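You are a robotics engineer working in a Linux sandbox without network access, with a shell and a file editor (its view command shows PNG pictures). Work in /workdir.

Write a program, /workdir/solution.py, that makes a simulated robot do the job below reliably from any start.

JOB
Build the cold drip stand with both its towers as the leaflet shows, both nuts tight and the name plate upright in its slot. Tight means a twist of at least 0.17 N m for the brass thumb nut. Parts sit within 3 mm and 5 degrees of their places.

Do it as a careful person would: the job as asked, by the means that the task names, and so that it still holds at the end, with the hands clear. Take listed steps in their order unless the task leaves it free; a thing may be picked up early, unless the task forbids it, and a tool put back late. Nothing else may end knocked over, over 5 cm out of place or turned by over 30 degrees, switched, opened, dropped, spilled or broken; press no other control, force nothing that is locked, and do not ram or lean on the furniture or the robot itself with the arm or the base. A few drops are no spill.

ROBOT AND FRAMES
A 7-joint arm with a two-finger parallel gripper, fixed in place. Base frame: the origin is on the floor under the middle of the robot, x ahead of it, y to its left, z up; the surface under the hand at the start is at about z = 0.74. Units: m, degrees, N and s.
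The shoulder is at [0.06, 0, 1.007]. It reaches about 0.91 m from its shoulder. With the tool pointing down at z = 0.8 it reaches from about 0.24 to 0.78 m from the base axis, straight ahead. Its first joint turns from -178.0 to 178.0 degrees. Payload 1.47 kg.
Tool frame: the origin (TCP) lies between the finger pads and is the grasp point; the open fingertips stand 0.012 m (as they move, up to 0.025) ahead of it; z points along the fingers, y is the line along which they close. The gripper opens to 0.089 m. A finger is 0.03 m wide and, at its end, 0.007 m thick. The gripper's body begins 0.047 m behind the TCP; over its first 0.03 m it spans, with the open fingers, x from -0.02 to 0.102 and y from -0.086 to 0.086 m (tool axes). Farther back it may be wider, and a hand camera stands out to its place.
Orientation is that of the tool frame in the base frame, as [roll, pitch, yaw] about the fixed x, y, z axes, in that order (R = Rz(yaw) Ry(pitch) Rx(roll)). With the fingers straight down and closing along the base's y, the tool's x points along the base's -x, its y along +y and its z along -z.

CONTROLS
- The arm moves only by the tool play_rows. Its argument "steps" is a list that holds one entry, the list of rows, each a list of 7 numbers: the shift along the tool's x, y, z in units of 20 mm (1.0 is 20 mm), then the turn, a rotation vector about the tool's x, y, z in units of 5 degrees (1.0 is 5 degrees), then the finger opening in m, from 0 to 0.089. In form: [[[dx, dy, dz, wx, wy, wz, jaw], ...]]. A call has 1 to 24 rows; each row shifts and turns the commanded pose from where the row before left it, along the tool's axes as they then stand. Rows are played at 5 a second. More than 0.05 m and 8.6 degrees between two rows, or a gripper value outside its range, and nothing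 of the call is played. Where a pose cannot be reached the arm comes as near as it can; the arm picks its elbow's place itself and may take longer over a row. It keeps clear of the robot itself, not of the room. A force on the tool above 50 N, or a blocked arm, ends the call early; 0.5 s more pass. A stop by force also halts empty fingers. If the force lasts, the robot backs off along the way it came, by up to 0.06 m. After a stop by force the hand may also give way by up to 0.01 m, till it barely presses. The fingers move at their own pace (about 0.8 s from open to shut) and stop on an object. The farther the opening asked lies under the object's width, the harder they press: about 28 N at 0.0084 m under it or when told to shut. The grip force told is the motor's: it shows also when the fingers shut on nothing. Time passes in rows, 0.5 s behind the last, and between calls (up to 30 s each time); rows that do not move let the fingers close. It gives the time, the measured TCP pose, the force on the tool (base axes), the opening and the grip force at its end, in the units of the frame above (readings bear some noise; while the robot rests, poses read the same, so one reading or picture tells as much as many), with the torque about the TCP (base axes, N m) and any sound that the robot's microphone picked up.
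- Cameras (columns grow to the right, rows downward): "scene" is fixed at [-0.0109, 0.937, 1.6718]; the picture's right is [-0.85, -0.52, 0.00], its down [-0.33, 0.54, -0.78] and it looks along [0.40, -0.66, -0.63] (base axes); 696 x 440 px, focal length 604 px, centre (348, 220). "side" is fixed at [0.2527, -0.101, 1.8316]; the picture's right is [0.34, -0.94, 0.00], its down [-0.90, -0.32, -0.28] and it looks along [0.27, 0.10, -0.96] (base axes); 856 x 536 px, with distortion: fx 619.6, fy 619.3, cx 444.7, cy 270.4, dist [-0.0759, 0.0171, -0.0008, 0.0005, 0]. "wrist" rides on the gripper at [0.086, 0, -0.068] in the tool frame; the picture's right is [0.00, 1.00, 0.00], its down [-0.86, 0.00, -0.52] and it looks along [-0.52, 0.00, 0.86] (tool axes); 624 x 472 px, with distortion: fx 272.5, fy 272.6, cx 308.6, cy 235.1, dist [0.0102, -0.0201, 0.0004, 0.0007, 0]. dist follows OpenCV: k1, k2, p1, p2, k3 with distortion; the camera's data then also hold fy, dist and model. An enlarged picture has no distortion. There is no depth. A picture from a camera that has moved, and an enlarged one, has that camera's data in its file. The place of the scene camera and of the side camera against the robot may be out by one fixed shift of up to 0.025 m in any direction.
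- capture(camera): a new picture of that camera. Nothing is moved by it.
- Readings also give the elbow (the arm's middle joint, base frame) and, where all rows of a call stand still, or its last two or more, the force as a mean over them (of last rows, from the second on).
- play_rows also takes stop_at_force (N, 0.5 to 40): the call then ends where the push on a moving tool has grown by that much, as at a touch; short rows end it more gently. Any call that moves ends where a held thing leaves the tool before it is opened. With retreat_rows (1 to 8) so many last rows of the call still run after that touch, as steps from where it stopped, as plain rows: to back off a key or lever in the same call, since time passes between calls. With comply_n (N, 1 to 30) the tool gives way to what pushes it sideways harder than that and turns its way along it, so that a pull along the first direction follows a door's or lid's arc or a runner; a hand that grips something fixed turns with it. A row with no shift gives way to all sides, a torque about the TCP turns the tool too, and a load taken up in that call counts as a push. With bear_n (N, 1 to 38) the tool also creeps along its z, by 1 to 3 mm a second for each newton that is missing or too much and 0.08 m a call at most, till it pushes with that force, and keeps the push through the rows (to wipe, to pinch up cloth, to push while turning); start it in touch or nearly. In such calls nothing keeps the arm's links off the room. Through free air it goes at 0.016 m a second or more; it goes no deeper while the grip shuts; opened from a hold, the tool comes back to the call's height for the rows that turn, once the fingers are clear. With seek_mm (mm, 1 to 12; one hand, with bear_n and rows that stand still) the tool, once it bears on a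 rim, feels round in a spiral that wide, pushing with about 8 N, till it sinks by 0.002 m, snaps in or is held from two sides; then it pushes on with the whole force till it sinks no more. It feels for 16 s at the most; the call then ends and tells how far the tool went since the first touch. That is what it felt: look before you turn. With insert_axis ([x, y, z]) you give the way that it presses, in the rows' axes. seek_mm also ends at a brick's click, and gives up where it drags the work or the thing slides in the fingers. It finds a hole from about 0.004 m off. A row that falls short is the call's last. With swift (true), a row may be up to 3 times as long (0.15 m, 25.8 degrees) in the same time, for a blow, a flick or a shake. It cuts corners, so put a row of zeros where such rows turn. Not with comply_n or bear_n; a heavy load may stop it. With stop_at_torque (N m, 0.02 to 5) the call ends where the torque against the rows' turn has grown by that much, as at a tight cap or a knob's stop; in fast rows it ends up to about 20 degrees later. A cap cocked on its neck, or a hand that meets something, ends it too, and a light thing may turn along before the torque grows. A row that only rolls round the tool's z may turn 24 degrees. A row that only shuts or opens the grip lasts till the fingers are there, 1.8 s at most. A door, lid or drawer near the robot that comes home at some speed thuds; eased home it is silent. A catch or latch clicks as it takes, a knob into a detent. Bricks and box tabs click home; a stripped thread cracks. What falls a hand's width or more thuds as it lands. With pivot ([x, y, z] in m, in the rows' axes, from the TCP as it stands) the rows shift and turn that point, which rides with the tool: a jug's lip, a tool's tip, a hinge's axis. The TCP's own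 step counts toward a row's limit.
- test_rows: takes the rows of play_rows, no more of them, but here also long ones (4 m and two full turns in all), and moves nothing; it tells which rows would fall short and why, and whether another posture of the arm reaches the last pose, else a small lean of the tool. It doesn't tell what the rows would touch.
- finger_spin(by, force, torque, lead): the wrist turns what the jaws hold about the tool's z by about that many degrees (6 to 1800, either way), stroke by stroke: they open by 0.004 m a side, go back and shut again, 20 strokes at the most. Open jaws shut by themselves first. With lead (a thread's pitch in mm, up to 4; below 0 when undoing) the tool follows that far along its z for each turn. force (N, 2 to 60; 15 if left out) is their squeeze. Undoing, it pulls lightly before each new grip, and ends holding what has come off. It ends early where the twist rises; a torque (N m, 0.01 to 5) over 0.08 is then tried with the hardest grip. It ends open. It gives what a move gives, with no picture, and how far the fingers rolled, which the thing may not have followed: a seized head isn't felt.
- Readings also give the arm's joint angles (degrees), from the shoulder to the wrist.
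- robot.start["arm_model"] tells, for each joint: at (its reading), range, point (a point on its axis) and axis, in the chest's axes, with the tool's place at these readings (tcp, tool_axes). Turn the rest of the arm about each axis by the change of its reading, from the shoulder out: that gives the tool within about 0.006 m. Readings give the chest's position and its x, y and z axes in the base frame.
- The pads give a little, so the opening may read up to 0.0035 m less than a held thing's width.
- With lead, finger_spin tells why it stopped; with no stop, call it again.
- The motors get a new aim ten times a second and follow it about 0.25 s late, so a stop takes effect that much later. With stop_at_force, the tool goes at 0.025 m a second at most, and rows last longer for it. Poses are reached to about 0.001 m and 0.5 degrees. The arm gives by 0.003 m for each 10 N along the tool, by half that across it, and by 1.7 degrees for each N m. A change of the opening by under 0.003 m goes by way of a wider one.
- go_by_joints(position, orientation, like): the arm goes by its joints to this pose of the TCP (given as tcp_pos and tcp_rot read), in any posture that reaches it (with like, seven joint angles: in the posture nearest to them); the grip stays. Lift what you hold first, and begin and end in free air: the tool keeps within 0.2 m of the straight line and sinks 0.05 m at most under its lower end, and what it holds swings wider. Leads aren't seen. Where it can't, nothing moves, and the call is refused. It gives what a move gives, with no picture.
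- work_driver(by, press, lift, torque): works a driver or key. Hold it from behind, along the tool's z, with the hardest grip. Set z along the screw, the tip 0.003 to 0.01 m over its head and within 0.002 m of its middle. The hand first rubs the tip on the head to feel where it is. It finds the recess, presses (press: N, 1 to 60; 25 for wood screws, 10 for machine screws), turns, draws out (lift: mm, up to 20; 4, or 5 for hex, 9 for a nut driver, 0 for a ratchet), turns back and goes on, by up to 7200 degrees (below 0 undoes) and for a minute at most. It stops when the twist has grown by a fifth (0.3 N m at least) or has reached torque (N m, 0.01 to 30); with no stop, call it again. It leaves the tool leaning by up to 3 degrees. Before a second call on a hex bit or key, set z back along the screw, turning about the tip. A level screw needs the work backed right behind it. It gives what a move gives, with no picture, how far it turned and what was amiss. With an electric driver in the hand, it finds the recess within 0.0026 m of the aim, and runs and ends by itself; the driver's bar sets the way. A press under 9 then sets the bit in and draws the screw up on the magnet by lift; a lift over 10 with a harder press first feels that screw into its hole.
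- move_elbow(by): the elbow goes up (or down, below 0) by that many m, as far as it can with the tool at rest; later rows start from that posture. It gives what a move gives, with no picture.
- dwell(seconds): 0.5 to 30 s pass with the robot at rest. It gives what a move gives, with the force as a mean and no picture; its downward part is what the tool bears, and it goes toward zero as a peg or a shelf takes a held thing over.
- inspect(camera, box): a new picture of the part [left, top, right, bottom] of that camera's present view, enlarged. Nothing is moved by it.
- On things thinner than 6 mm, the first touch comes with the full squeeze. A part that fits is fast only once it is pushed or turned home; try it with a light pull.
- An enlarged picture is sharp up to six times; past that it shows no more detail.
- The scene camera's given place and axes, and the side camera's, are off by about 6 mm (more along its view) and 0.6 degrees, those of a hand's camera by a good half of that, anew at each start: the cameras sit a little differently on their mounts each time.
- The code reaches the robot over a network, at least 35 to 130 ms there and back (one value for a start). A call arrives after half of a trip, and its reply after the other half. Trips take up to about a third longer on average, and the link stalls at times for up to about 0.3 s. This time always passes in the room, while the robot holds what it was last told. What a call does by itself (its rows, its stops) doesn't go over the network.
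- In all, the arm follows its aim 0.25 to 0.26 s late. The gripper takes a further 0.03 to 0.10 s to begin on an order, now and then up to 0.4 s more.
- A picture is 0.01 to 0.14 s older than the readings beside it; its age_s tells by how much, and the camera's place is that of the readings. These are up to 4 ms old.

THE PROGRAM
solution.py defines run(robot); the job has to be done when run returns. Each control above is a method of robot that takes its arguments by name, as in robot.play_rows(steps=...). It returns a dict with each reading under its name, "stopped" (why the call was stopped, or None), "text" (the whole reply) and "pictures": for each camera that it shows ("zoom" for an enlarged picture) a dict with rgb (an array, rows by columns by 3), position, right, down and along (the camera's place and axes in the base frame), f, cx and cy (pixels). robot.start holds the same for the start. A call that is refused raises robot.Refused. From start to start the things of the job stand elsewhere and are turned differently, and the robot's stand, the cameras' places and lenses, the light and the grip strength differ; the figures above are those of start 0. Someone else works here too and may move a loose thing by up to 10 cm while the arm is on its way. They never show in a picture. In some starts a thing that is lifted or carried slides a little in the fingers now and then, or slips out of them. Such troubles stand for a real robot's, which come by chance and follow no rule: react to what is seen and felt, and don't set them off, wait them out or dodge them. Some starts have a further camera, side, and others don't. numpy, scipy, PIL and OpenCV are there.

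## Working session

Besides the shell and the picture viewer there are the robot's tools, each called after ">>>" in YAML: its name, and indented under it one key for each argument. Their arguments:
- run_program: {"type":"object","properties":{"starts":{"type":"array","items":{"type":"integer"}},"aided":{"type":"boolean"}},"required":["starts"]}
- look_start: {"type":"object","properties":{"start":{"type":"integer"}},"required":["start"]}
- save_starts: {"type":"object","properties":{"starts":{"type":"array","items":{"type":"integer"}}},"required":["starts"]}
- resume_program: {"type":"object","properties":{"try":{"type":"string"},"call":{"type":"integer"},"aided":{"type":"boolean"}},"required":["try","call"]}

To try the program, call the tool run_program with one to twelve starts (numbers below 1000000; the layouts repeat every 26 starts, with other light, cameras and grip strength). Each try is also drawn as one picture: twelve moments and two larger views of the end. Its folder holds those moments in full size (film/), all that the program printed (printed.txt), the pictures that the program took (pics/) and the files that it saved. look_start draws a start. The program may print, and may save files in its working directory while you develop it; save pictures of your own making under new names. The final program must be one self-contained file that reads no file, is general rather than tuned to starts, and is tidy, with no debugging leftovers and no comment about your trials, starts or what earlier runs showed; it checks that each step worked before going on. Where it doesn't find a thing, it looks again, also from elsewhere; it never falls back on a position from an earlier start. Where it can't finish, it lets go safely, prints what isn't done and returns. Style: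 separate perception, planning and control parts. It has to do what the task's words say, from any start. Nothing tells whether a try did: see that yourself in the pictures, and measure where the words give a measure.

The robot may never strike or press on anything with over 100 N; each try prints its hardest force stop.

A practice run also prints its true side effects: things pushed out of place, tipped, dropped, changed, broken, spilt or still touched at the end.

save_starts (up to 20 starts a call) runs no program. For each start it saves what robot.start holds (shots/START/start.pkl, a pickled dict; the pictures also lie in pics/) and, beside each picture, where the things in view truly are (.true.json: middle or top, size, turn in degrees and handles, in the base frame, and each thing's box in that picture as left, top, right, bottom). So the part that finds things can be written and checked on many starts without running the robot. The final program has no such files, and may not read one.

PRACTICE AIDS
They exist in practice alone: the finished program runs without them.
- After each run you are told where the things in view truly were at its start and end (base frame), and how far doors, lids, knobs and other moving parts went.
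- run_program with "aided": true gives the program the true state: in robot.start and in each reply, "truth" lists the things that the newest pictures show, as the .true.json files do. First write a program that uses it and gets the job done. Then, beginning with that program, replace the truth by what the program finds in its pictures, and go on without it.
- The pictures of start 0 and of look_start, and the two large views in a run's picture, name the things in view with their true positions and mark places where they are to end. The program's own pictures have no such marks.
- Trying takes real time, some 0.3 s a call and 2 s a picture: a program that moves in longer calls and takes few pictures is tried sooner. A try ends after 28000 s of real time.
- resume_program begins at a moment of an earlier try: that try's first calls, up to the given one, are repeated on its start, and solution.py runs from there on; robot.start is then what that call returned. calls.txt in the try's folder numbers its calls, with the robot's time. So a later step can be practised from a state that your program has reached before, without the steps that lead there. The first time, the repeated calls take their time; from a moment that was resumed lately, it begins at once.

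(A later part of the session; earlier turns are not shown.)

```bash
cd /workdir && cat src/b_perception.py
```

```text
# ======================================================================================
# Perception
# ======================================================================================

MAP_STEP = 0.00125
FAINT_EDGE = 0.02       # a slope of the log colour, per pixel, that counts as half an edge
LEAST_SHOWN = 0.3       # the share of an outline that has to be in view for a full score


def log_colours(rgb):
    return np.log(rgb.astype(np.float32) + 12)


def greenness(colours):
    return colours[..., 1] - (colours[..., 0] + colours[..., 2]) / 2


def sample(image, pixels):
    flat = pixels.reshape(-1, 2).astype(np.float32)
    grid = np.resize(flat, (len(flat) // 1024 + 1, 1024, 2))
    values = cv2.remap(image, grid, None, cv2.INTER_LINEAR, borderMode=cv2.BORDER_CONSTANT)
    return values.reshape(-1, *image.shape[2:])[:len(flat)].reshape(pixels.shape[:-1] + image.shape[2:])


def edge_field(colours):
    """Per pixel a vector at twice the angle of the colour's slope, 0 to 1 long with its strength."""
    dx, dy = cv2.Sobel(colours, -1, 1, 0, scale=1 / 8), cv2.Sobel(colours, -1, 0, 1, scale=1 / 8)
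    xx, yy, xy = (np.einsum("ijk,ijk->ij", a, b) for a, b in ((dx, dx), (dy, dy), (dx, dy)))
    return np.dstack([xx - yy, 2 * xy]) / (xx + yy + FAINT_EDGE ** 2)[..., None]


@dataclass
class Mount:
    """How the hand camera differs from its data: shift, turn (radians) and focal length (share)."""
    error: np.ndarray = field(default_factory=lambda: np.zeros(7))


class View:
    """An undistorted picture of the hand camera."""

    def __init__(self, picture, tool, opening, mount):
        self.tool, self.mount = tool, mount
        self.axes = np.stack([picture["right"], picture["down"], picture["along"]], 1)
        self.focal, self.centre = picture["f"], np.array([picture["cx"], picture["cy"]]) - 0.5
        self.colours = cv2.GaussianBlur(log_colours(picture["rgb"]), (0, 0), 0.7)
        self.edges = edge_field(self.colours)
        self.free = np.ones(self.colours.shape[:2], np.float32)
        self.free[:3] = self.free[-3:] = self.free[:, :3] = self.free[:, -3:] = 0
        for box in finger_boxes(opening):
            for points in np.split(corners([box]), 2):
                self.hide(carried(tool, points))
        green = (greenness(self.colours) > 0.07) & (self.free > 0)
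        self.table_colour = np.median(self.colours[green if green.any() else ~green], 0)

    def camera(self):
        error = self.mount.error
        position = self.tool[:3, 3] + self.axes @ (CAMERA_AT @ CAMERA_AXES + error[:3])
        return position, self.axes @ Rotation.from_rotvec(error[3:6]).as_matrix(), self.focal * (1 + error[6])

    def project(self, points):
        position, axes, focal = self.camera()
        local = (points - position) @ axes
        return local[..., :2] / np.maximum(local[..., 2:], 1e-3) * focal + self.centre

    def trace(self, outline, pose, shifts=0.0):
        """Points, pixels, normals in the picture, and visibility of an outline at a pose."""
        edge = outline(carried(np.linalg.inv(pose), self.camera()[0]))
        points = carried(pose, edge[:, 0])
        along = self.project(points + 1e-4 * edge[:, 1] @ pose[:3, :3].T) - self.project(points)
        normals = along[:, ::-1] * (1, -1) / (np.linalg.norm(along, axis=1, keepdims=True) + 1e-9)
        pixels = self.project(points + shifts)
        return edge[:, 0], pixels, normals, sample(self.free, pixels) > 0.99

    def hide(self, points):
        """Leaves out of the picture what the hull of the points covers."""
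        pixels = np.clip(self.project(points), -20000, 20000).round().astype(np.int32)
        cv2.fillConvexPoly(self.free, cv2.convexHull(pixels), 0)

    def without(self, parts):
        view = copy(self)
        view.free = self.free.copy()
        for part in parts:
            view.hide(part.points)
        view.free = cv2.erode(view.free, np.ones((5, 5)))
        return view

    def blurred(self):
        view = copy(self)
        view.edges = cv2.GaussianBlur(self.edges, (0, 0), 2.0)
        return view

    def hide_leaflet(self, leaflet):
        position, axes, focal = self.camera()
        rows, columns = self.free.shape
        pixels = lattice(np.arange(rows), np.arange(columns))[:, ::-1]
        rays = np.c_[(pixels - self.centre) / focal, np.ones(len(pixels))] @ axes.T @ leaflet[:3, :3]
        origin = carried(np.linalg.inv(leaflet), position)
        for slope in (np.array([0, *LEAFLET_TOP]), np.array([0, LEAFLET_DEPTH, 0])):
            normal, length = np.cross((1, 0, 0), slope), np.linalg.norm(slope)
            distance = -(origin @ normal) / (rays @ normal + 1e-12)
            hits = origin + distance[:, None] * rays
            covered = ((distance > 0) & (np.abs(hits[:, 0]) < LEAFLET_HALF_WIDTH + 0.006)
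                       & (np.abs(hits @ slope / length - length / 2) < length / 2 + 0.006))
            self.free[covered.reshape(rows, columns)] = 0


def table_round(points, green):
    """The frame and the size of the rectangle round the largest green area in a lattice of points."""
    labels, _ = ndimage.label(ndimage.binary_opening(green, np.ones((3, 3))))
    largest = labels.ravel() == 1 + np.bincount(labels.ravel(), minlength=2)[1:].argmax()
    centre, size, yaw = cv2.minAreaRect(points[largest, :2].astype(np.float32))
    yaw += 90 * (size[0] < size[1])
    return facing_robot(frame((*centre, TABLE_Z), yaw)), (max(size), min(size))


def find_table(picture):
    """The table's rough frame and size, from a fixed camera's picture."""
    xs, ys = spaced(-0.5, 1.4, 0.005), spaced(-1.25, 1.25, 0.005)
    points = lattice(xs, ys, [TABLE_Z])
    local = (points - picture["position"]) @ np.stack([picture["right"], picture["down"], picture["along"]], 1)
    pixels = local[:, :2] / np.maximum(local[:, 2:], 1e-3) * picture["f"] + (picture["cx"], picture["cy"])
    return table_round(points, greenness(sample(log_colours(picture["rgb"]), pixels)).reshape(len(xs), -1) > 0.075)


def facing_robot(pose):
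    """The pose, turned by half a turn if its y points toward the robot."""
    return pose if pose[:2, 1] @ (pose[:2, 3] - SHOULDER[:2]) > 0 else pose @ frame(yaw=180)


class TableMap:
    """The views of an area of the table, redrawn from straight above at any height."""

    def __init__(self, views, origin, size):
        self.views, self.origin = views, origin
        self.xs, self.ys = (np.arange(-extent / 2, extent / 2, MAP_STEP) for extent in size)

    def points(self, height):
        return carried(self.origin, lattice(self.xs, self.ys, [height])).astype(np.float32)

    def layers(self, height):
        points = self.points(height)
        for view in self.views:
            pixels = view.project(points).astype(np.float32).reshape(len(self.xs), -1, 2)
            colours, free = (cv2.remap(image, pixels, None, cv2.INTER_LINEAR) for image in (view.colours, view.free))
            yield view, colours, cv2.erode(free, np.ones((3, 3))) > 0.99

    def edges(self, height):
        total, count = 0, 0.5
        for _, colours, free in self.layers(height):
            total, count = total + edge_field(colours) * free[..., None], count + free
        return (-total[..., 0] + 1j * total[..., 1]) / count

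    def matches(self, image, points, weights_at, yaws, count):
        """The best poses for weighted points on the image."""
        shape = [fft.next_fast_len(n + int(np.abs(points).max() / MAP_STEP) + 8) for n in image.shape]
        image = ndimage.gaussian_filter(image.astype(np.complex64), 0.6)
        spectrum = fft.fft2(image, shape)
        best, best_yaw = np.full(image.shape, -np.inf), np.zeros(image.shape)
        for yaw in yaws:
            cells = np.round(carried(frame(yaw=yaw), points)[:, :2] / MAP_STEP).astype(int)
            kernel = np.zeros(shape, np.complex64)
            np.add.at(kernel, tuple(cells.T), weights_at(yaw))
            score = fft.ifft2(spectrum * fft.fft2(kernel).conj()).real[:image.shape[0], :image.shape[1]]
            best_yaw[score > best] = yaw
            best = np.maximum(best, score)
        peaks = np.argwhere((best == ndimage.maximum_filter(best, 11)) & (best > 1e-3))
        peaks = peaks[np.argsort(-best[tuple(peaks.T)])[:count]]
        return [self.origin @ frame((self.xs[i], self.ys[j], 0), best_yaw[i, j]) for i, j in peaks]

    def candidates(self, kind, count):
        points, tangents = kind.top[:, 0], kind.top[:, 1]
        doubled = -(tangents[:, 0] + 1j * tangents[:, 1]) ** 2 / len(points)
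        step = np.degrees(2 * MAP_STEP / np.abs(points[:, 0]).mean())
        yaws = [0] if kind.is_round else np.arange(0, 180, step)
        return self.matches(self.edges(points[0, 2]), points,
                            lambda yaw: doubled * np.exp(2j * np.radians(yaw)), yaws, count)

    def ground(self):
        """Where the views show the table's green, and where they show anything."""
        green = seen = False
        for view, colours, free in self.layers(0.0):
            green = green | (free & (greenness(colours) > 0.6 * greenness(view.table_colour)))
            seen = seen | free
        return green, seen

    def table(self):
        return table_round(self.points(0.0), self.ground()[0])

    def leaflet(self):
        """The leaflet's frame, in the middle of its lower edge: paper behind it, none before or beside."""
        green, seen = self.ground()
        points = lattice(spaced(-0.24, 0.24, 0.004) + 0.002, spaced(-0.03, 0.03, 0.004), [0])
        inside = (np.abs(points[:, 0]) < LEAFLET_HALF_WIDTH) & (points[:, 1] > 0)
        found = self.matches(seen & ~green, points, lambda _: 2.0 * inside - 1, spaced(-30, 30, 1.5), 1)
        return found[0] if found else None

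    def patches(self, scene, kind, count):
        """The middles of the areas that differ most from the table in hue, at the size of a kind."""
        height = min(kind.size[1:]) / 2
        total, weight = 0, 0.3
        for view, colours, free in self.layers(height):
            hue = np.std(colours - view.table_colour, axis=2)
            total, weight = total + np.clip(hue / 0.025 - 0.5, 0, 1) * free, weight + free
        points = self.points(height)
        odd = total / weight * scene.on_table(points, 0.01).reshape(total.shape)
        odd = ndimage.gaussian_filter(odd, max(kind.size) / 3 / MAP_STEP, mode="constant")
        peaks = np.flatnonzero((odd == ndimage.maximum_filter(odd, 31)) & (odd > 0.08))
        print('    patches', kind.name, [(points[i, :2].round(3).tolist(), round(float(odd.ravel()[i]), 2)) for i in peaks[np.argsort(-odd.ravel()[peaks])[:count + 2]]])  # DEV
        return points[peaks[np.argsort(-odd.ravel()[peaks])[:count]]]


def map_of(views, scene):
    for view in views:
        view.hide_leaflet(scene.leaflet)
    return TableMap(views, scene.table, scene.table_size)


def agreement(views, outline, pose, shifts=np.zeros((1, 3))):
    """How well the pictures show an outline at a pose, up to 1, for each shift of the pose."""
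    total, count, least = 0, 0, 1
    for view in views:
        points, pixels, normals, shown = view.trace(outline, pose, shifts[:, None])
        vectors = sample(view.edges, pixels)
        x, y = normals.T
        total += ((vectors[..., 0] * (x * x - y * y) + vectors[..., 1] * 2 * x * y) * shown).sum(1)
        count, least = count + shown.sum(1), max(least, LEAST_SHOWN * len(points))
    return total / np.maximum(count, least)


def best_shift(views, outline, pose, search, step):
    """The score and the pose at which the outline agrees best, within a level search distance."""
    steps = spaced(-search, search, step)
    shifts = lattice(steps, steps, [0])
    scores = agreement(views, outline, pose, shifts)
    return scores.max(), shifted(pose, shifts[scores.argmax()])


def colours_at(views, points, pose):
    """Red, blue and light of the points that show, as log ratios against the table's colour."""
    found = [np.zeros((0, 3))]
    for view in views:
        pixels = view.project(carried(pose, points))
        shown = sample(view.free, pixels) > 0.99
        if shown.mean() > 0.3:
            found.append(sample(view.colours, pixels)[shown] - view.table_colour)
    red, green, blue = np.concatenate(found).T
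    return np.stack([red - green, blue - green, green], 1)


def colour_misfit(views, kind, pose):
    """How far the colours at a pose, glare aside, are from those of the kind; about 1 is usual for it."""
    misfits = []
    for points, red, blue, light in kind.colours:
        seen = colours_at(views, points, pose)
        glare = seen[:, 2] > light + 0.45
        seen = seen[~glare] if 4 * glare.sum() < 3 * len(seen) else seen
        hue_spread = 0.03 + 0.2 * np.hypot(red, blue)
        misfits.append(np.linalg.norm((np.median(seen, 0) - (red, blue, light)) / (hue_spread, hue_spread, 0.3))
                       if len(seen) else 9.0)
    return np.mean(misfits)


def refine(views, outline, arrange, spread, reaches):
    """Fits the values that arrange turns into a pose, so that the outline lies on edges in the views.

    The values start at zero, and spread tells how far they are expected to stray from it.
    """
    def nearest_edges(view, pose, reach):
        points, pixels, normals, shown = view.trace(outline, pose)
        scale = view.focal / np.linalg.norm(pose[:3, 3] - view.camera()[0])
        offsets = spaced(-1, 1, 0.04) * max(2.0, reach * scale)
        line = pixels[:, None] + normals[:, None] * offsets[:, None]
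        step = 0.6 * normals[:, None]
        slope = np.linalg.norm(sample(view.colours, line + step) - sample(view.colours, line - step), axis=2)
        strength = np.sqrt(slope) * (1 - 0.5 * (offsets / offsets[-1]) ** 2)
        peak = (slope >= np.roll(slope, 1, 1)) & (slope > np.roll(slope, -1, 1))
        peak[:, [0, -1]] = False
        pick = np.arange(len(points)), (strength * peak).argmax(1)
        keep = shown & peak[pick] & (slope[pick] > FAINT_EDGE)
        return points[keep], line[pick][keep], normals[keep] / max(1.0, reach * scale / 4)

    values = np.zeros(len(spread))
    for reach in reaches:
        targets = [nearest_edges(view, arrange(values * spread), reach) for view in views]

        def misfit(trial):
            pose = arrange(trial * spread)
            errors = np.concatenate([((view.project(carried(pose, points)) - pixels) * normals).sum(1)
                                     for view, (points, pixels, normals) in zip(views, targets)])
            return np.r_[np.arcsinh(2 * errors) / 2, trial]

        values = least_squares(misfit, values, x_scale="jac", max_nfev=12).x
    return arrange(values * spread)


def settle(views, outline, kind, pose, search):
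    """The best pose within the search distance of a pose, at the same height and tilt."""
    pose = best_shift(views, outline, pose, search, 0.0007)[1]
    turns = not kind.is_round or Part(kind, pose).has_fallen
    return refine(views, outline, lambda v: frame(pose[:3, 3] + (*v[:2], 0), v[2] * turns) @ shifted(pose, -pose[:3, 3]),
                  (0.003, 0.003, 3), (0.003, 0.002, 0.001, 0.0007) if turns else (0.001, 0.0007))


def fit_stand(views, scene, mount=None):
    """The stand's pose, fitted to the views; a mount that is given is fitted with it."""
    before = None if mount is None else mount.error.copy()

    def arrange(values):
        if mount is not None:
            mount.error = before + values[3:]
        return scene.stand @ frame((*values[:2], 0), values[2])

    spread = (0.01, 0.01, 3) + (() if mount is None else (0.003, 0.003, 0.01, 0.006, 0.006, 0.006, 0.002))
    return refine([view.without(scene.built_parts()) for view in views], BASE.outline, arrange, spread,
                  (0.008, 0.006, 0.004, 0.003, 0.002, 0.0015, 0.001, 0.001))


def shows_base(view, scene):
    print('    base %.2f' % best_shift([view.without(scene.built_parts())], BASE.outline, scene.stand, 0.0015, 0.0005)[0])  # DEV
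    return best_shift([view.without(scene.built_parts())], BASE.outline, scene.stand, 0.0015, 0.0005)[0] > 0.4


def rated(views, kind, pose):
    """A rough pose improved a little, and how much it looks like a part of the kind, up to 1."""
    score, pose = best_shift(views, kind.outline, pose, 0.0015, 0.00075)
    return score - 0.04 * max(0.0, colour_misfit(views, kind, pose) ** 2 - 1), pose


def find_stand(table_map, scene):
    """The stand's pose, with what is built on it, or None."""
    found = []
    for pose in table_map.candidates(BASE, 3):
        turned = pose @ frame((0, 2 * BASE_MIDDLE_Y, 0), 180)
        for stand in (pose, turned):
            views = [view.without(replace(scene, stand=stand).built_parts()) for view in table_map.views]
            found.append(rated(views, BASE, settle(views, BASE.outline, BASE, stand, 0.002)))
    print('    stand scores', [round(item[0], 2) for item in found])  # DEV
    score, pose = max(found, key=lambda item: item[0], default=(0, None))
    return pose if score > 0.4 else None


def find_parts(table_map, scene):
    """The missing parts that stand upright on the table, each with its score."""
    wanted, found, parts = scene.missing(), [], {}
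    for kind in set(wanted):
        for pose in table_map.candidates(kind, 24):
            if scene.base().gap_to(pose[:3, 3]) > 0.001:
                score, pose = rated(table_map.views, kind, pose)
                found.append((score, Part(kind, pose)))
    for score, part in sorted(found, key=lambda item: -item[0]):
        if (score > 0.4 and part.kind in wanted
                and all(other.gap_to(part.points).min() > -0.004 for other in scene.loose + list(parts))):
            wanted.remove(part.kind)
            parts[part] = score
    return parts


def attitudes(kind):
    """The ways in which a part may lie."""
    if kind.is_round:
        return [frame(yaw=yaw, pitch=tilt) for tilt in spaced(0, 180, 7.5)
                for yaw in np.linspace(0, 360, int(47 * np.sin(np.radians(tilt))) + 1, endpoint=False)]
    if kind is SHELF:
        return [frame((0, 0, 0), *angles) for angles in lattice(range(0, 180, 3), spaced(-18, 18, 6), (-15, 0, 15))]
    return [frame(yaw=yaw, roll=roll) for yaw, roll in lattice(range(0, 360, 6), spaced(0, 90, 15))]


def fit_freely(views, kind, pose):
    """The score and the part for a rough pose that is fitted with no tilt or height held."""
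    middle = frame((0, 0, kind.height / 2))

    def arrange(values):
        turn = frame((0, 0, 0), 0 if kind.is_round else values[5], *values[3:5])
        return shifted(pose @ middle @ turn @ np.linalg.inv(middle), values[:3])

    part = Part(kind, refine(views, kind.contour, arrange, (0.003, 0.003, 0.001, 5, 5, 5), (0.003, 0.002, 0.0015, 0.001)))
    sunk = max(0.0, TABLE_Z - 0.0015 - part.bottom)
    return agreement(views, kind.contour, part.pose)[0] - 40 * sunk, part


def text_up(views, part):
    """The name plate with its frame turned so that the bold line of its text is in its upper half."""
    light = np.zeros(2)
    for view in views:
        eye = carried(np.linalg.inv(part.pose), view.camera()[0])
        for index, z in enumerate((0.008, 0.025)):
            points = strips(0.03, [np.copysign(0.005, eye[1])], z)
            light[index] += abs(eye[1]) * sample(view.colours, view.project(carried(part.pose, points))).mean()
    return part if light[0] > light[1] else Part(PLATE, part.pose @ frame((0, 0, PLATE.height), roll=180))


def find_lying(views, kind, site, floors=(TABLE_Z,)):
    """The score and the part that fit best near a site, in any attitude and with its lowest point on a floor."""
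    soft = [view.blurred() for view in views]
    steps = spaced(-0.02, 0.02, 0.0025)
    shifts, rough = lattice(steps, steps, floors), []
    for attitude in attitudes(kind):
        part = Part(kind, attitude)
        pose = shifted(attitude, (*(site - part.middle)[:2], -part.bottom))
        scores = agreement(soft, lambda eye: kind.contour(eye)[::2], pose, shifts)
        rough.append((scores.max(), shifted(pose, shifts[scores.argmax()])))
    fits = [fit_freely(views, kind, pose) for _, pose in sorted(rough, key=lambda item: -item[0])[:16]]
    score, part = max(fits, key=lambda item: item[0])
    print('    lying', kind.name, (part.middle * 1000).round(1), 'bottom %.1f' % ((part.bottom - TABLE_Z) * 1000), ' '.join('%.2f/%.0f' % (a, tilt_of(b.pose)) for a, b in sorted(fits, key=lambda item: -item[0])[::2]))  # DEV
    part = text_up(views, part) if kind is PLATE else part
    stands = tilt_of(part.pose) < 4 and part.bottom < TABLE_Z + 0.003
    return score, Part(kind, standing(part.pose)) if stands else part


def locate(view, part):
    """The exact pose of a part in a close view, or None if it isn't about where it was."""
    kind = part.kind
    outline = kind.contour if part.has_fallen else kind.outline
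    pose = settle([view], outline, kind, part.pose, 0.008)
    score = agreement([view], outline, pose)[0]
    misfit = 0.0 if part.has_fallen else colour_misfit([view], kind, pose)
    print('    locate', kind.name, (pose[:2, 3] * 1000).round(1), 'shift %.1f score %.2f colour %.1f' % (apart(pose, part.pose) * 1000, score, misfit))  # DEV
    return pose if score > 0.35 and misfit < 4 else None


def hold_in(view, kind, hold):
    """The pose of a held part in the tool frame. It may have slid down and swung since it was gripped."""
    pivot = frame((0, 0, fingertip(kind.width) - kind.bite / 2))
    offsets = lattice(spaced(-0.0015, 0.0015, 0.0003), [0], spaced(-0.004, kind.bite, 0.0004))
    doubts = 0.08 * (offsets[:, 0] / 0.001) ** 2 + 0.05 * np.minimum(np.abs(offsets[:, 2]) / 0.001, 1)
    found = []
    for pitch in spaced(-15, 15, 2.5):
        swung = pivot @ frame(pitch=pitch) @ np.linalg.inv(pivot) @ hold
        scores = agreement([view], kind.outline, view.tool @ swung, offsets @ view.tool[:3, :3].T)
        scores -= doubts + 0.15 * (pitch != 0)
        found.append((scores.max(), shifted(swung, offsets[scores.argmax()])))
    score, pose = max(found, key=lambda item: item[0])
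    print('    hold %.2f' % score, ((pose - hold)[:3, 3] * 1000).round(1), 'pitch %.1f' % turn_between(hold, pose)[1])  # DEV
    return pose


def pose_near(view, kind, seat):
    """The pose of a part that sits within a few mm of its seat, or None if it isn't seen there."""
    level = settle([view], kind.outline, kind, seat, 0.004)
    pivot = frame((0, 0, kind.height))
    pose = refine([view], kind.outline, lambda v: level @ pivot @ frame(v[:3], 0, *v[3:]) @ np.linalg.inv(pivot),
                  (0.002, 0.002, 0.001, 1, 1), (0.0007, 0.0005))
    scores = [agreement([view], kind.outline, fit)[0] for fit in (level, pose)]
    print('    seat', kind.name, ((np.linalg.inv(seat) @ level)[:2, 3] * 1000).round(1), 'free', ((np.linalg.inv(seat) @ pose)[:3, 3] * 1000).round(1), 'tilt %.1f scores %.2f %.2f' % (tilt_of(pose), *scores))  # DEV
    if max(scores) < 0.4:
        return None
    return level if scores[0] > scores[1] - 0.15 else pose
```

```bash
cd /workdir && cat src/c_planning.py
```

```text
# ======================================================================================
# Planning
# ======================================================================================

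FINGER_PLAY = 0.016     # by how much the fingers open wider than a part to take it
RELEASE_PLAY = 0.012    # and to let it go
LOOK_AHEAD = 0.020      # from the hand's lowest point down to a part's top when it is looked at
GRASP_GAP, SET_DOWN_GAP, TRAVEL_GAP = 0.005, 0.008, 0.020
NEAREST, FARTHEST = 0.15, UPPER_ARM + FOREARM - 0.010     # from the shoulder to the wrist
NEAREST_LEVEL = 0.084
MOST_TWIST, MOST_ROLL = 160, 25
RIGHTINGS = ((-28, 95), (-28, 80), (-15, 80), (-28, 65), (-15, 65))     # lean at the pick, and turn after it
LEAFLET_SURFACE = np.array([(x, *(share * np.array(LEAFLET_TOP)))
                            for x in spaced(-LEAFLET_HALF_WIDTH, LEAFLET_HALF_WIDTH, 0.012)
                            for share in spaced(0, 1, 0.04)])


class Polar(NamedTuple):
    """A pose of the tool as seen from the shoulder. The twist is its yaw against the bearing."""
    distance: float
    bearing: float
    twist: float = 0.0
    lean: float = 0.0
    roll: float = 0.0

    def at(self, z):
        x, y = carried(frame(SHOULDER, self.bearing), (self.distance, 0, 0))[:2]
        return tool_pose((x, y, z), self.bearing + self.twist, self.lean, self.roll)


def polar(pose):
    x, y = pose[:2, 3] - SHOULDER[:2]
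    bearing, yaw, lean, roll = np.degrees(np.arctan2(
        [y, pose[1, 0], pose[2, 0], -pose[2, 1]], [x, pose[0, 0], np.hypot(*pose[:2, 0]), -pose[2, 2]]))
    return Polar(np.hypot(x, y), bearing, wrapped(yaw - bearing), lean, roll)


def arm_joints(tool):
    """Flange, wrist and elbow for a pose of the tool, with the elbow straight up."""
    axis = tool[:3, 2]
    flange = tool[:3, 3] - WRIST_BACK * axis
    forearm = (flange - SHOULDER) * (1, 1, 0)
    for _ in range(3):
        aside = forearm - (forearm @ axis) * axis
        wrist = flange - WRIST_ASIDE * aside / np.linalg.norm(aside)
        span = wrist - SHOULDER
        level, length = np.hypot(*span[:2]), np.linalg.norm(span)
        outward = np.array([span[0], span[1], 0]) / level
        bend = np.arccos(np.clip((UPPER_ARM ** 2 + length ** 2 - FOREARM ** 2) / (2 * UPPER_ARM * length), -1, 1))
        rise = np.arctan2(span[2], level) + bend
        elbow = SHOULDER + UPPER_ARM * (np.cos(rise) * outward + np.sin(rise) * UP)
        slope = np.arctan2(wrist[2] - elbow[2], (wrist - elbow) @ outward) - FOREARM_KINK
        forearm = np.cos(slope) * outward + np.sin(slope) * UP
    return flange, wrist, elbow


def in_reach(tool):
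    span = arm_joints(tool)[1] - SHOULDER
    return NEAREST < np.linalg.norm(span) < FARTHEST and np.linalg.norm(span[:2]) > NEAREST_LEVEL


def drawn_in(way, z):
    """A polar pose at a height, drawn toward the shoulder as far as is needed to reach it."""
    while way.distance > 0.4 and not in_reach(way.at(z)):
        way = way._replace(distance=way.distance - 0.004)
    return way.at(z)


@dataclass
class Hand:
    """The fingers' opening and, if they hold one, the part's kind and its pose in the tool frame."""
    opening: float
    kind: Kind = None
    hold: np.ndarray = None

    def hang(self, tool):
        """How far the lowest point of hand and held part lies under the TCP."""
        points = corners(np.r_[finger_boxes(self.opening), PALM_BOXES])
        if self.kind is not None:
            points = np.r_[points, Part(self.kind, self.hold).points]
        return -(points @ tool[2, :3]).min()

    def above(self, tool, z):
        """The pose moved up or down until its lowest point is at a height."""
        return raised(tool, z + self.hang(tool) - tool[2, 3])


def box_gap(points, boxes):
    """The least distance of points in the tool frame from boxes or their mirrors."""
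    points = np.abs(points) * (0, 1, 0) + points * (1, 0, 1)
    outside = np.maximum(np.maximum(boxes[:, 0] - points[:, None], points[:, None] - boxes[:, 1]), 0)
    return np.sqrt(np.einsum("ijk,ijk->ij", outside, outside).min(initial=1))


class Room:
    """All that the arm has to keep clear of: the table, and points on what stands on it."""

    def __init__(self, scene):
        rods = np.concatenate([lattice([x], [y], spaced(0, ROD_TOP, 0.006)) for x, y in RODS])
        self.points = np.concatenate(
            [carried(scene.leaflet, LEAFLET_SURFACE), carried(scene.stand, rods)]
            + [part.points for part in scene.known()]).astype(np.float32)

    def gap(self, tool, hand):
        """The least distance of hand, arm and held part from the room, less what each must keep extra."""
        local = (self.points - tool[:3, 3].astype(np.float32)) @ tool[:3, :3].astype(np.float32)
        local = local[(np.abs(local) < (0.18, 0.14, 0.22)).all(1)]
        gaps = [box_gap(local, finger_boxes(hand.opening)), box_gap(local, PALM_BOXES) - 0.004,
                carried(tool, corners(PALM_BOXES))[:, 2].min() - TABLE_Z]
        if hand.kind is not None:
            gaps.append(Part(hand.kind, hand.hold).gap_to(local).min(initial=1))
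        flange, wrist, elbow = arm_joints(tool)
        neck = tool[:3, 3] - 0.17 * tool[:3, 2]
        high = self.points[self.points[:, 2] > min(wrist[2], neck[2]) - 0.1]
        for start, end, radius in ((neck, flange, 0.050), (flange, wrist, 0.060), (wrist, elbow, 0.065)):
            share = np.clip((high - start) @ (end - start) / np.sum((end - start) ** 2), 0, 1)
            distances = np.linalg.norm(high - start - share[:, None] * (end - start), axis=1)
            gaps.append(distances.min(initial=start[2] - TABLE_Z) - radius)
        return min(gaps)

    def shaft_gap(self, tool, hand, height, least):
        """The least gap on the way straight down to a pose; the search ends once it is under least."""
        gap = np.inf
        for rise in spaced(0, height, 0.03):
            pose = raised(tool, rise)
            gap = min(gap, self.gap(pose, hand) if in_reach(pose) else -1)
            if gap < least:
                break
        return gap


@dataclass(eq=False)
class Grasp:
    """The pose of a part in the tool frame, and its width between the pads."""
    hold: np.ndarray
    width: float

    @property
    def opening(self):
        return min(WIDEST, self.width + FINGER_PLAY)

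    def tool(self, part):
        return part.pose @ np.linalg.inv(self.hold)

    def lookout(self, part):
        """The pose from which the part is looked at before it is gripped."""
        return Hand(self.opening).above(self.tool(part), part.top + LOOK_AHEAD)

    def taken(self, part, tool):
        """The hand once its fingers, at the measured pose, have centred the part and turned it into line."""
        x, _, z = (np.linalg.inv(tool) @ self.tool(part))[:3, 3]
        return Hand(self.width, part.kind, frame((x, 0, z), pitch=turn_between(tool, self.tool(part))[1]) @ self.hold)


def reach_down(point, yaw, lean, width):
    """The tool pose whose pads reach down to a point. With a lean, it lies toward their lower corner."""
    pose, tip = tool_pose((0, 0, 0), yaw, lean), fingertip(width)
    x, y, _ = carried(pose, (-PAD_HALF_WIDTH * np.clip(lean / 50, -1, 1), 0, tip))
    drop = tip * np.cos(np.radians(lean)) + PAD_HALF_WIDTH * abs(np.sin(np.radians(lean)))
    return shifted(pose, np.add(point, (-x, -y, drop)))


def top_grasp(kind, yaw, lean=0.0, width=None, bite=None):
    """A grasp of an upright part, with the yaw and the lean in the part's frame."""
    width, bite = width or kind.width, bite or kind.bite
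    return Grasp(np.linalg.inv(reach_down((0, 0, kind.height - bite), yaw, lean, width)), width)


def building_grasps(part):
    """Grasps with which a part can be put into its place."""
    if part.has_fallen:
        return []
    return [top_grasp(part.kind, yaw) for yaw in range(0, 360, 10 if part.kind.is_round else 180)]


def lying_grasps(part, turn, leans):
    """Grasps round the waist of a fallen part, with the camera turned from the side of its top."""
    kind, (low, high) = part.kind, part.kind.waist
    heading = np.degrees(np.arctan2(part.pose[1, 2], part.pose[0, 2]))
    grasps = []
    for lean, height in lattice(leans, [(low + high) / 2, high if tilt_of(part.pose) < 135 else low]):
        waist, width = carried(part.pose, (0, 0, height)), kind.width_at(height)
        bite = min(0.010, waist[2] - max(part.bottom, TABLE_Z) - 0.002)
        hold = np.linalg.inv(reach_down(waist - (0, 0, bite), heading + turn, lean, width)) @ part.pose
        grasps += [Grasp(hold @ frame(yaw=spin), width) for spin in range(0, 360, 20 if kind.is_round else 360)]
    return grasps


def righting_grasps(part):
    """Grasps that bring a part a step nearer to its place."""
    return lying_grasps(part, 0, [RIGHTINGS[0][0]]) if part.has_fallen else building_grasps(part)


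def moving_grasps(part):
    """Grasps that only serve to move a part on the table."""
    kind = part.kind
    if part.has_fallen:
        return [grasp for turn in (0, 180) for grasp in lying_grasps(part, turn, [0, 15, -15, 30, 45])]
    if kind.is_round:
        ways = [(polar(part.pose).bearing - yaw_of(part.pose) + twist, kind.width) for twist in range(-150, 165, 15)]
    else:
        ways = [(0, kind.width), (180, kind.width), (90, kind.size[0]), (270, kind.size[0])]
    return [top_grasp(kind, yaw, lean, width, kind.deep_bite) for lean in (0, 10, -10, 20, -20, 30, -30, 38, 44, 50, 55)
            for yaw, width in ways if width < WIDEST - 0.012]


def best_grasp(scene, part, grasps, twist=0.0):
    """The grasp with most room, least lean and least turning of the wrist; None if none is clear."""
    room, best, least_cost = Room(scene.without(part)), None, np.inf
    for grasp in grasps:
        tool = grasp.tool(part)
        way = polar(tool)
        cost = abs(way.lean) / 15 + abs(way.roll) / 8 + abs(way.twist - twist) / 120
        if cost >= least_cost or abs(way.roll) > MOST_ROLL or abs(way.twist) > MOST_TWIST:
            continue
        if (Hand(grasp.opening).hang(tool) > tool[2, 3] - TABLE_Z
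                or box_gap(Part(part.kind, grasp.hold).points, PALM_BOXES) < 0.003):
            continue
        gap = room.shaft_gap(tool, Hand(grasp.opening), grasp.lookout(part)[2, 3] - tool[2, 3] + 0.02, GRASP_GAP)
        cost += 200 * max(0.0, 0.022 - gap)
        if gap >= GRASP_GAP and cost < least_cost:
            best, least_cost = grasp, cost
    return best


def scene_at_turn(scene, kind):
    """The scene as it will be when the last part of a kind is fetched."""
    earlier = LEAFLET_ORDER[:LEAFLET_ORDER.index(kind)]
    built = [(other, seat) for other in earlier for seat in other.seats]
    built += [(kind, seat) for seat in kind.seats if len(kind.seats) > 1]
    return replace(scene, built=built, loose=[part for part in scene.loose if part.kind not in earlier])


def will_be_shut_in(scene, part):
    """Whether the growing stand will stand in the way of picking the part up."""
    if scene.base().gap_to(part.middle) > 0.22 and polar(part.pose).distance < polar(scene.stand).distance:
        return False
    later = scene_at_turn(scene, part.kind)
    if best_grasp(later, part, building_grasps(part)):
        return False
    grasps = moving_grasps(part)
    now, then = (best_grasp(state, part, grasps) for state in (replace(later, built=scene.built), later))
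    return now is not None and then is not now


def free_spot(scene, part, hand, tilt):
    """The tool pose at which a part can be let go at a tilt so that it can be picked up in its turn."""
    others, kind = scene.without(part), part.kind
    upright_lean = np.degrees(np.arctan2(hand.hold[0, 2], -hand.hold[2, 2]))
    lean = upright_lean - np.copysign(tilt, upright_lean)
    lowered = hand.above(tool_pose((0, 0, 0), 0, lean), TABLE_Z)
    if (carried(lowered, corners(PALM_BOXES))[:, 2].min() < TABLE_Z + SET_DOWN_GAP
            or Part(kind, lowered @ hand.hold).bottom > TABLE_Z + 0.008):
        return None

    half = np.array(scene.table_size) / 2
    spots = carried(scene.table, lattice(spaced(-half[0], half[0], 0.02), spaced(-half[1], half[1], 0.02), [0]))
    distances, radius = np.linalg.norm(spots[:, :2] - SHOULDER[:2], axis=1), kind.size[0] / 2
    space = np.min([other.gap_to(spots) for other in others.known()], 0) - radius
    nearest, farthest, margin = (0.36, 0.62, 0.07) if part.has_fallen else (0.28, 0.68, 0.03)
    usable = scene.on_table(spots, radius + margin) & (distances > nearest) & (distances < farthest) & (space > 0.02)
    costs = np.linalg.norm(spots - part.middle, axis=1) + 6 * np.maximum(0, 0.055 - space)

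    twist = polar(part.pose @ np.linalg.inv(hand.hold)).twist
    twists = np.copysign(90, [twist, -twist]) if part.has_fallen else [twist]
    room, later = Room(others), scene_at_turn(others, kind)
    for spot in spots[usable][np.argsort(costs[usable])]:
        for twist in twists:
            tool = frame(yaw=polar(frame(spot)).bearing + twist) @ lowered
            tool = shifted(tool, (spot - Part(kind, tool @ hand.hold).middle) * (1, 1, 0))
            moved = Part(kind, tool @ hand.hold).settled()
            if (room.shaft_gap(tool, hand, 0.09, SET_DOWN_GAP) >= SET_DOWN_GAP
                    and all(best_grasp(state, moved, righting_grasps(moved)) for state in (later, others))):
                return tool
    return None


@dataclass
class Move:
    """A part, its grasp, and the tool pose at which it is set down."""
    part: Part
    grasp: Grasp
    release: np.ndarray


def plan_move(scene, part):
    """How to stand a part up or to bring it where it can be gripped better; None if there is no way."""
    tilt = tilt_of(part.pose) if part.has_fallen else 0.0
    ways = [(lying_grasps(part, 0, [lean]), max(0.0, tilt - turn)) for lean, turn in RIGHTINGS
            if part.has_fallen and part.kind.rest_tilt(max(0.0, tilt - turn)) < max(1, tilt - 30)]
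    for grasps, tilt_after in ways + [(moving_grasps(part), tilt)]:
        grasp = best_grasp(scene, part, grasps)
        if grasp is not None:
            release = free_spot(scene, part, Hand(grasp.opening, part.kind, grasp.hold), tilt_after)
            if release is not None:
                return Move(part, grasp, release)
    return None


def plan_access(scene, part):
    """The move of a part, or else of a neighbour without which it can be gripped; None if there is none."""
    neighbours = sorted(scene.without(part).loose, key=lambda other: apart(other.pose, part.pose))[:8]
    blockers = (other for other in neighbours if best_grasp(scene.without(other), part, moving_grasps(part)))
    return plan_move(scene, part) or next(filter(None, (plan_move(scene, other) for other in blockers)), None)


def placement(scene, seat, hand, twist):
    """The tool pose that brings the held part to its seat, with the fingers closing across the stand."""
    beside = [part for part in scene.built_parts() if apart(part.pose, seat) > 0.001] + scene.loose
    room = Room(replace(scene, built=[], loose=beside))

    def cost(tool):
        gap, way = room.gap(tool, Hand(hand.kind.width + RELEASE_PLAY)), polar(tool)
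        return 400 * max(0.0, 0.012 - gap) + abs(way.twist - twist) / 120 + 9 * (abs(way.twist) > MOST_TWIST)

    tool = np.linalg.inv(hand.hold)
    return min((seat @ frame(yaw=turn - yaw_of(tool)) @ tool for turn in (0, 180)), key=cost)


def travel_floor(scene, hand):
    """The height at which hand and held part pass over every loose part, wherever it is."""
    tallest = max([part.kind.height for part in scene.loose] + [CARAFE.height if hand.kind is None else 0])
    return TABLE_Z + tallest + TRAVEL_GAP


def route(room, start, goal, hand, floor):
    """Legs of poses from start to goal: up, round the shoulder over all that is in the way, and down.

    Between the first leg and the last, hand and part stay above the floor. Without a room, that is all.
    """
    first, last = polar(start), polar(goal)
    change = Polar(*np.abs(np.subtract(last, first)))
    level = np.hypot(change.distance, np.radians(change.bearing) * max(first.distance, last.distance))
    count = int(max(level / 0.025, (change.bearing + change.twist) / 8, (change.lean + change.roll) / 4)) + 2
    stations = [Polar(*values) for values in np.linspace(first, last, count)]
    needed = np.array([max(floor + hand.hang(station.at(0)), min(start[2, 3], goal[2, 3])) for station in stations])
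    needed[0], needed[-1] = max(needed[0], start[2, 3]), max(needed[-1], goal[2, 3])

    @cache
    def is_clear(index, z):
        return room is None or room.gap(drawn_in(stations[index], z), hand) >= TRAVEL_GAP

    for _ in range(60):
        heights = ndimage.maximum_filter1d(needed, 3)
        heights = np.minimum(np.maximum.accumulate(heights), np.maximum.accumulate(heights[::-1])[::-1])
        heights = (heights - 0.03 * np.abs(np.arange(count)[:, None] - np.arange(count))).max(1)
        low = np.array([not is_clear(index, z) for index, z in enumerate(heights)])
        if not low.any():
            poses = [drawn_in(station, z) for station, z in zip(stations, heights)]
            return [start, poses[0]], poses, [poses[-1], goal]
        needed[low] = heights[low] + 0.01
    return None


def survey_poses(scene, offset):
    """Poses from which the hand camera sees the whole table, shifted along it by the offset."""
    along = np.array([-1, -1 / 3, 1 / 3, 1]) * scene.table_size[0] / 3 + offset
    poses = []
    for spot in [(x, -0.18) for x in along] + [(x, 0.08) for x in along[::-1]]:
        distance, bearing = polar(scene.table @ frame((*spot, 0)))[:2]
        reachable = np.clip(distance, 0.42, 0.76)
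        lean = 15 + np.degrees(np.arctan2(distance - reachable, 0.43))
        poses.append(Polar(reachable, bearing, 0, lean).at(TABLE_Z + 0.43) @ frame(-CAMERA_AT))
    return poses


def close_poses(scene, site):
    """Views of a site from three sides, from as low as the room allows."""
    room, (distance, bearing) = Room(scene), polar(frame(site))[:2]
    poses = []
    for twist in (-90, 0, 90):
        choices = [drawn_in(Polar(max(distance, 0.27), bearing, twist), z) for z in TABLE_Z + spaced(0.20, 0.36, 0.02)]
        poses.append(next((pose for pose in choices if room.gap(pose, Hand(WIDEST)) > 0.03), choices[-1]))
    return poses
```

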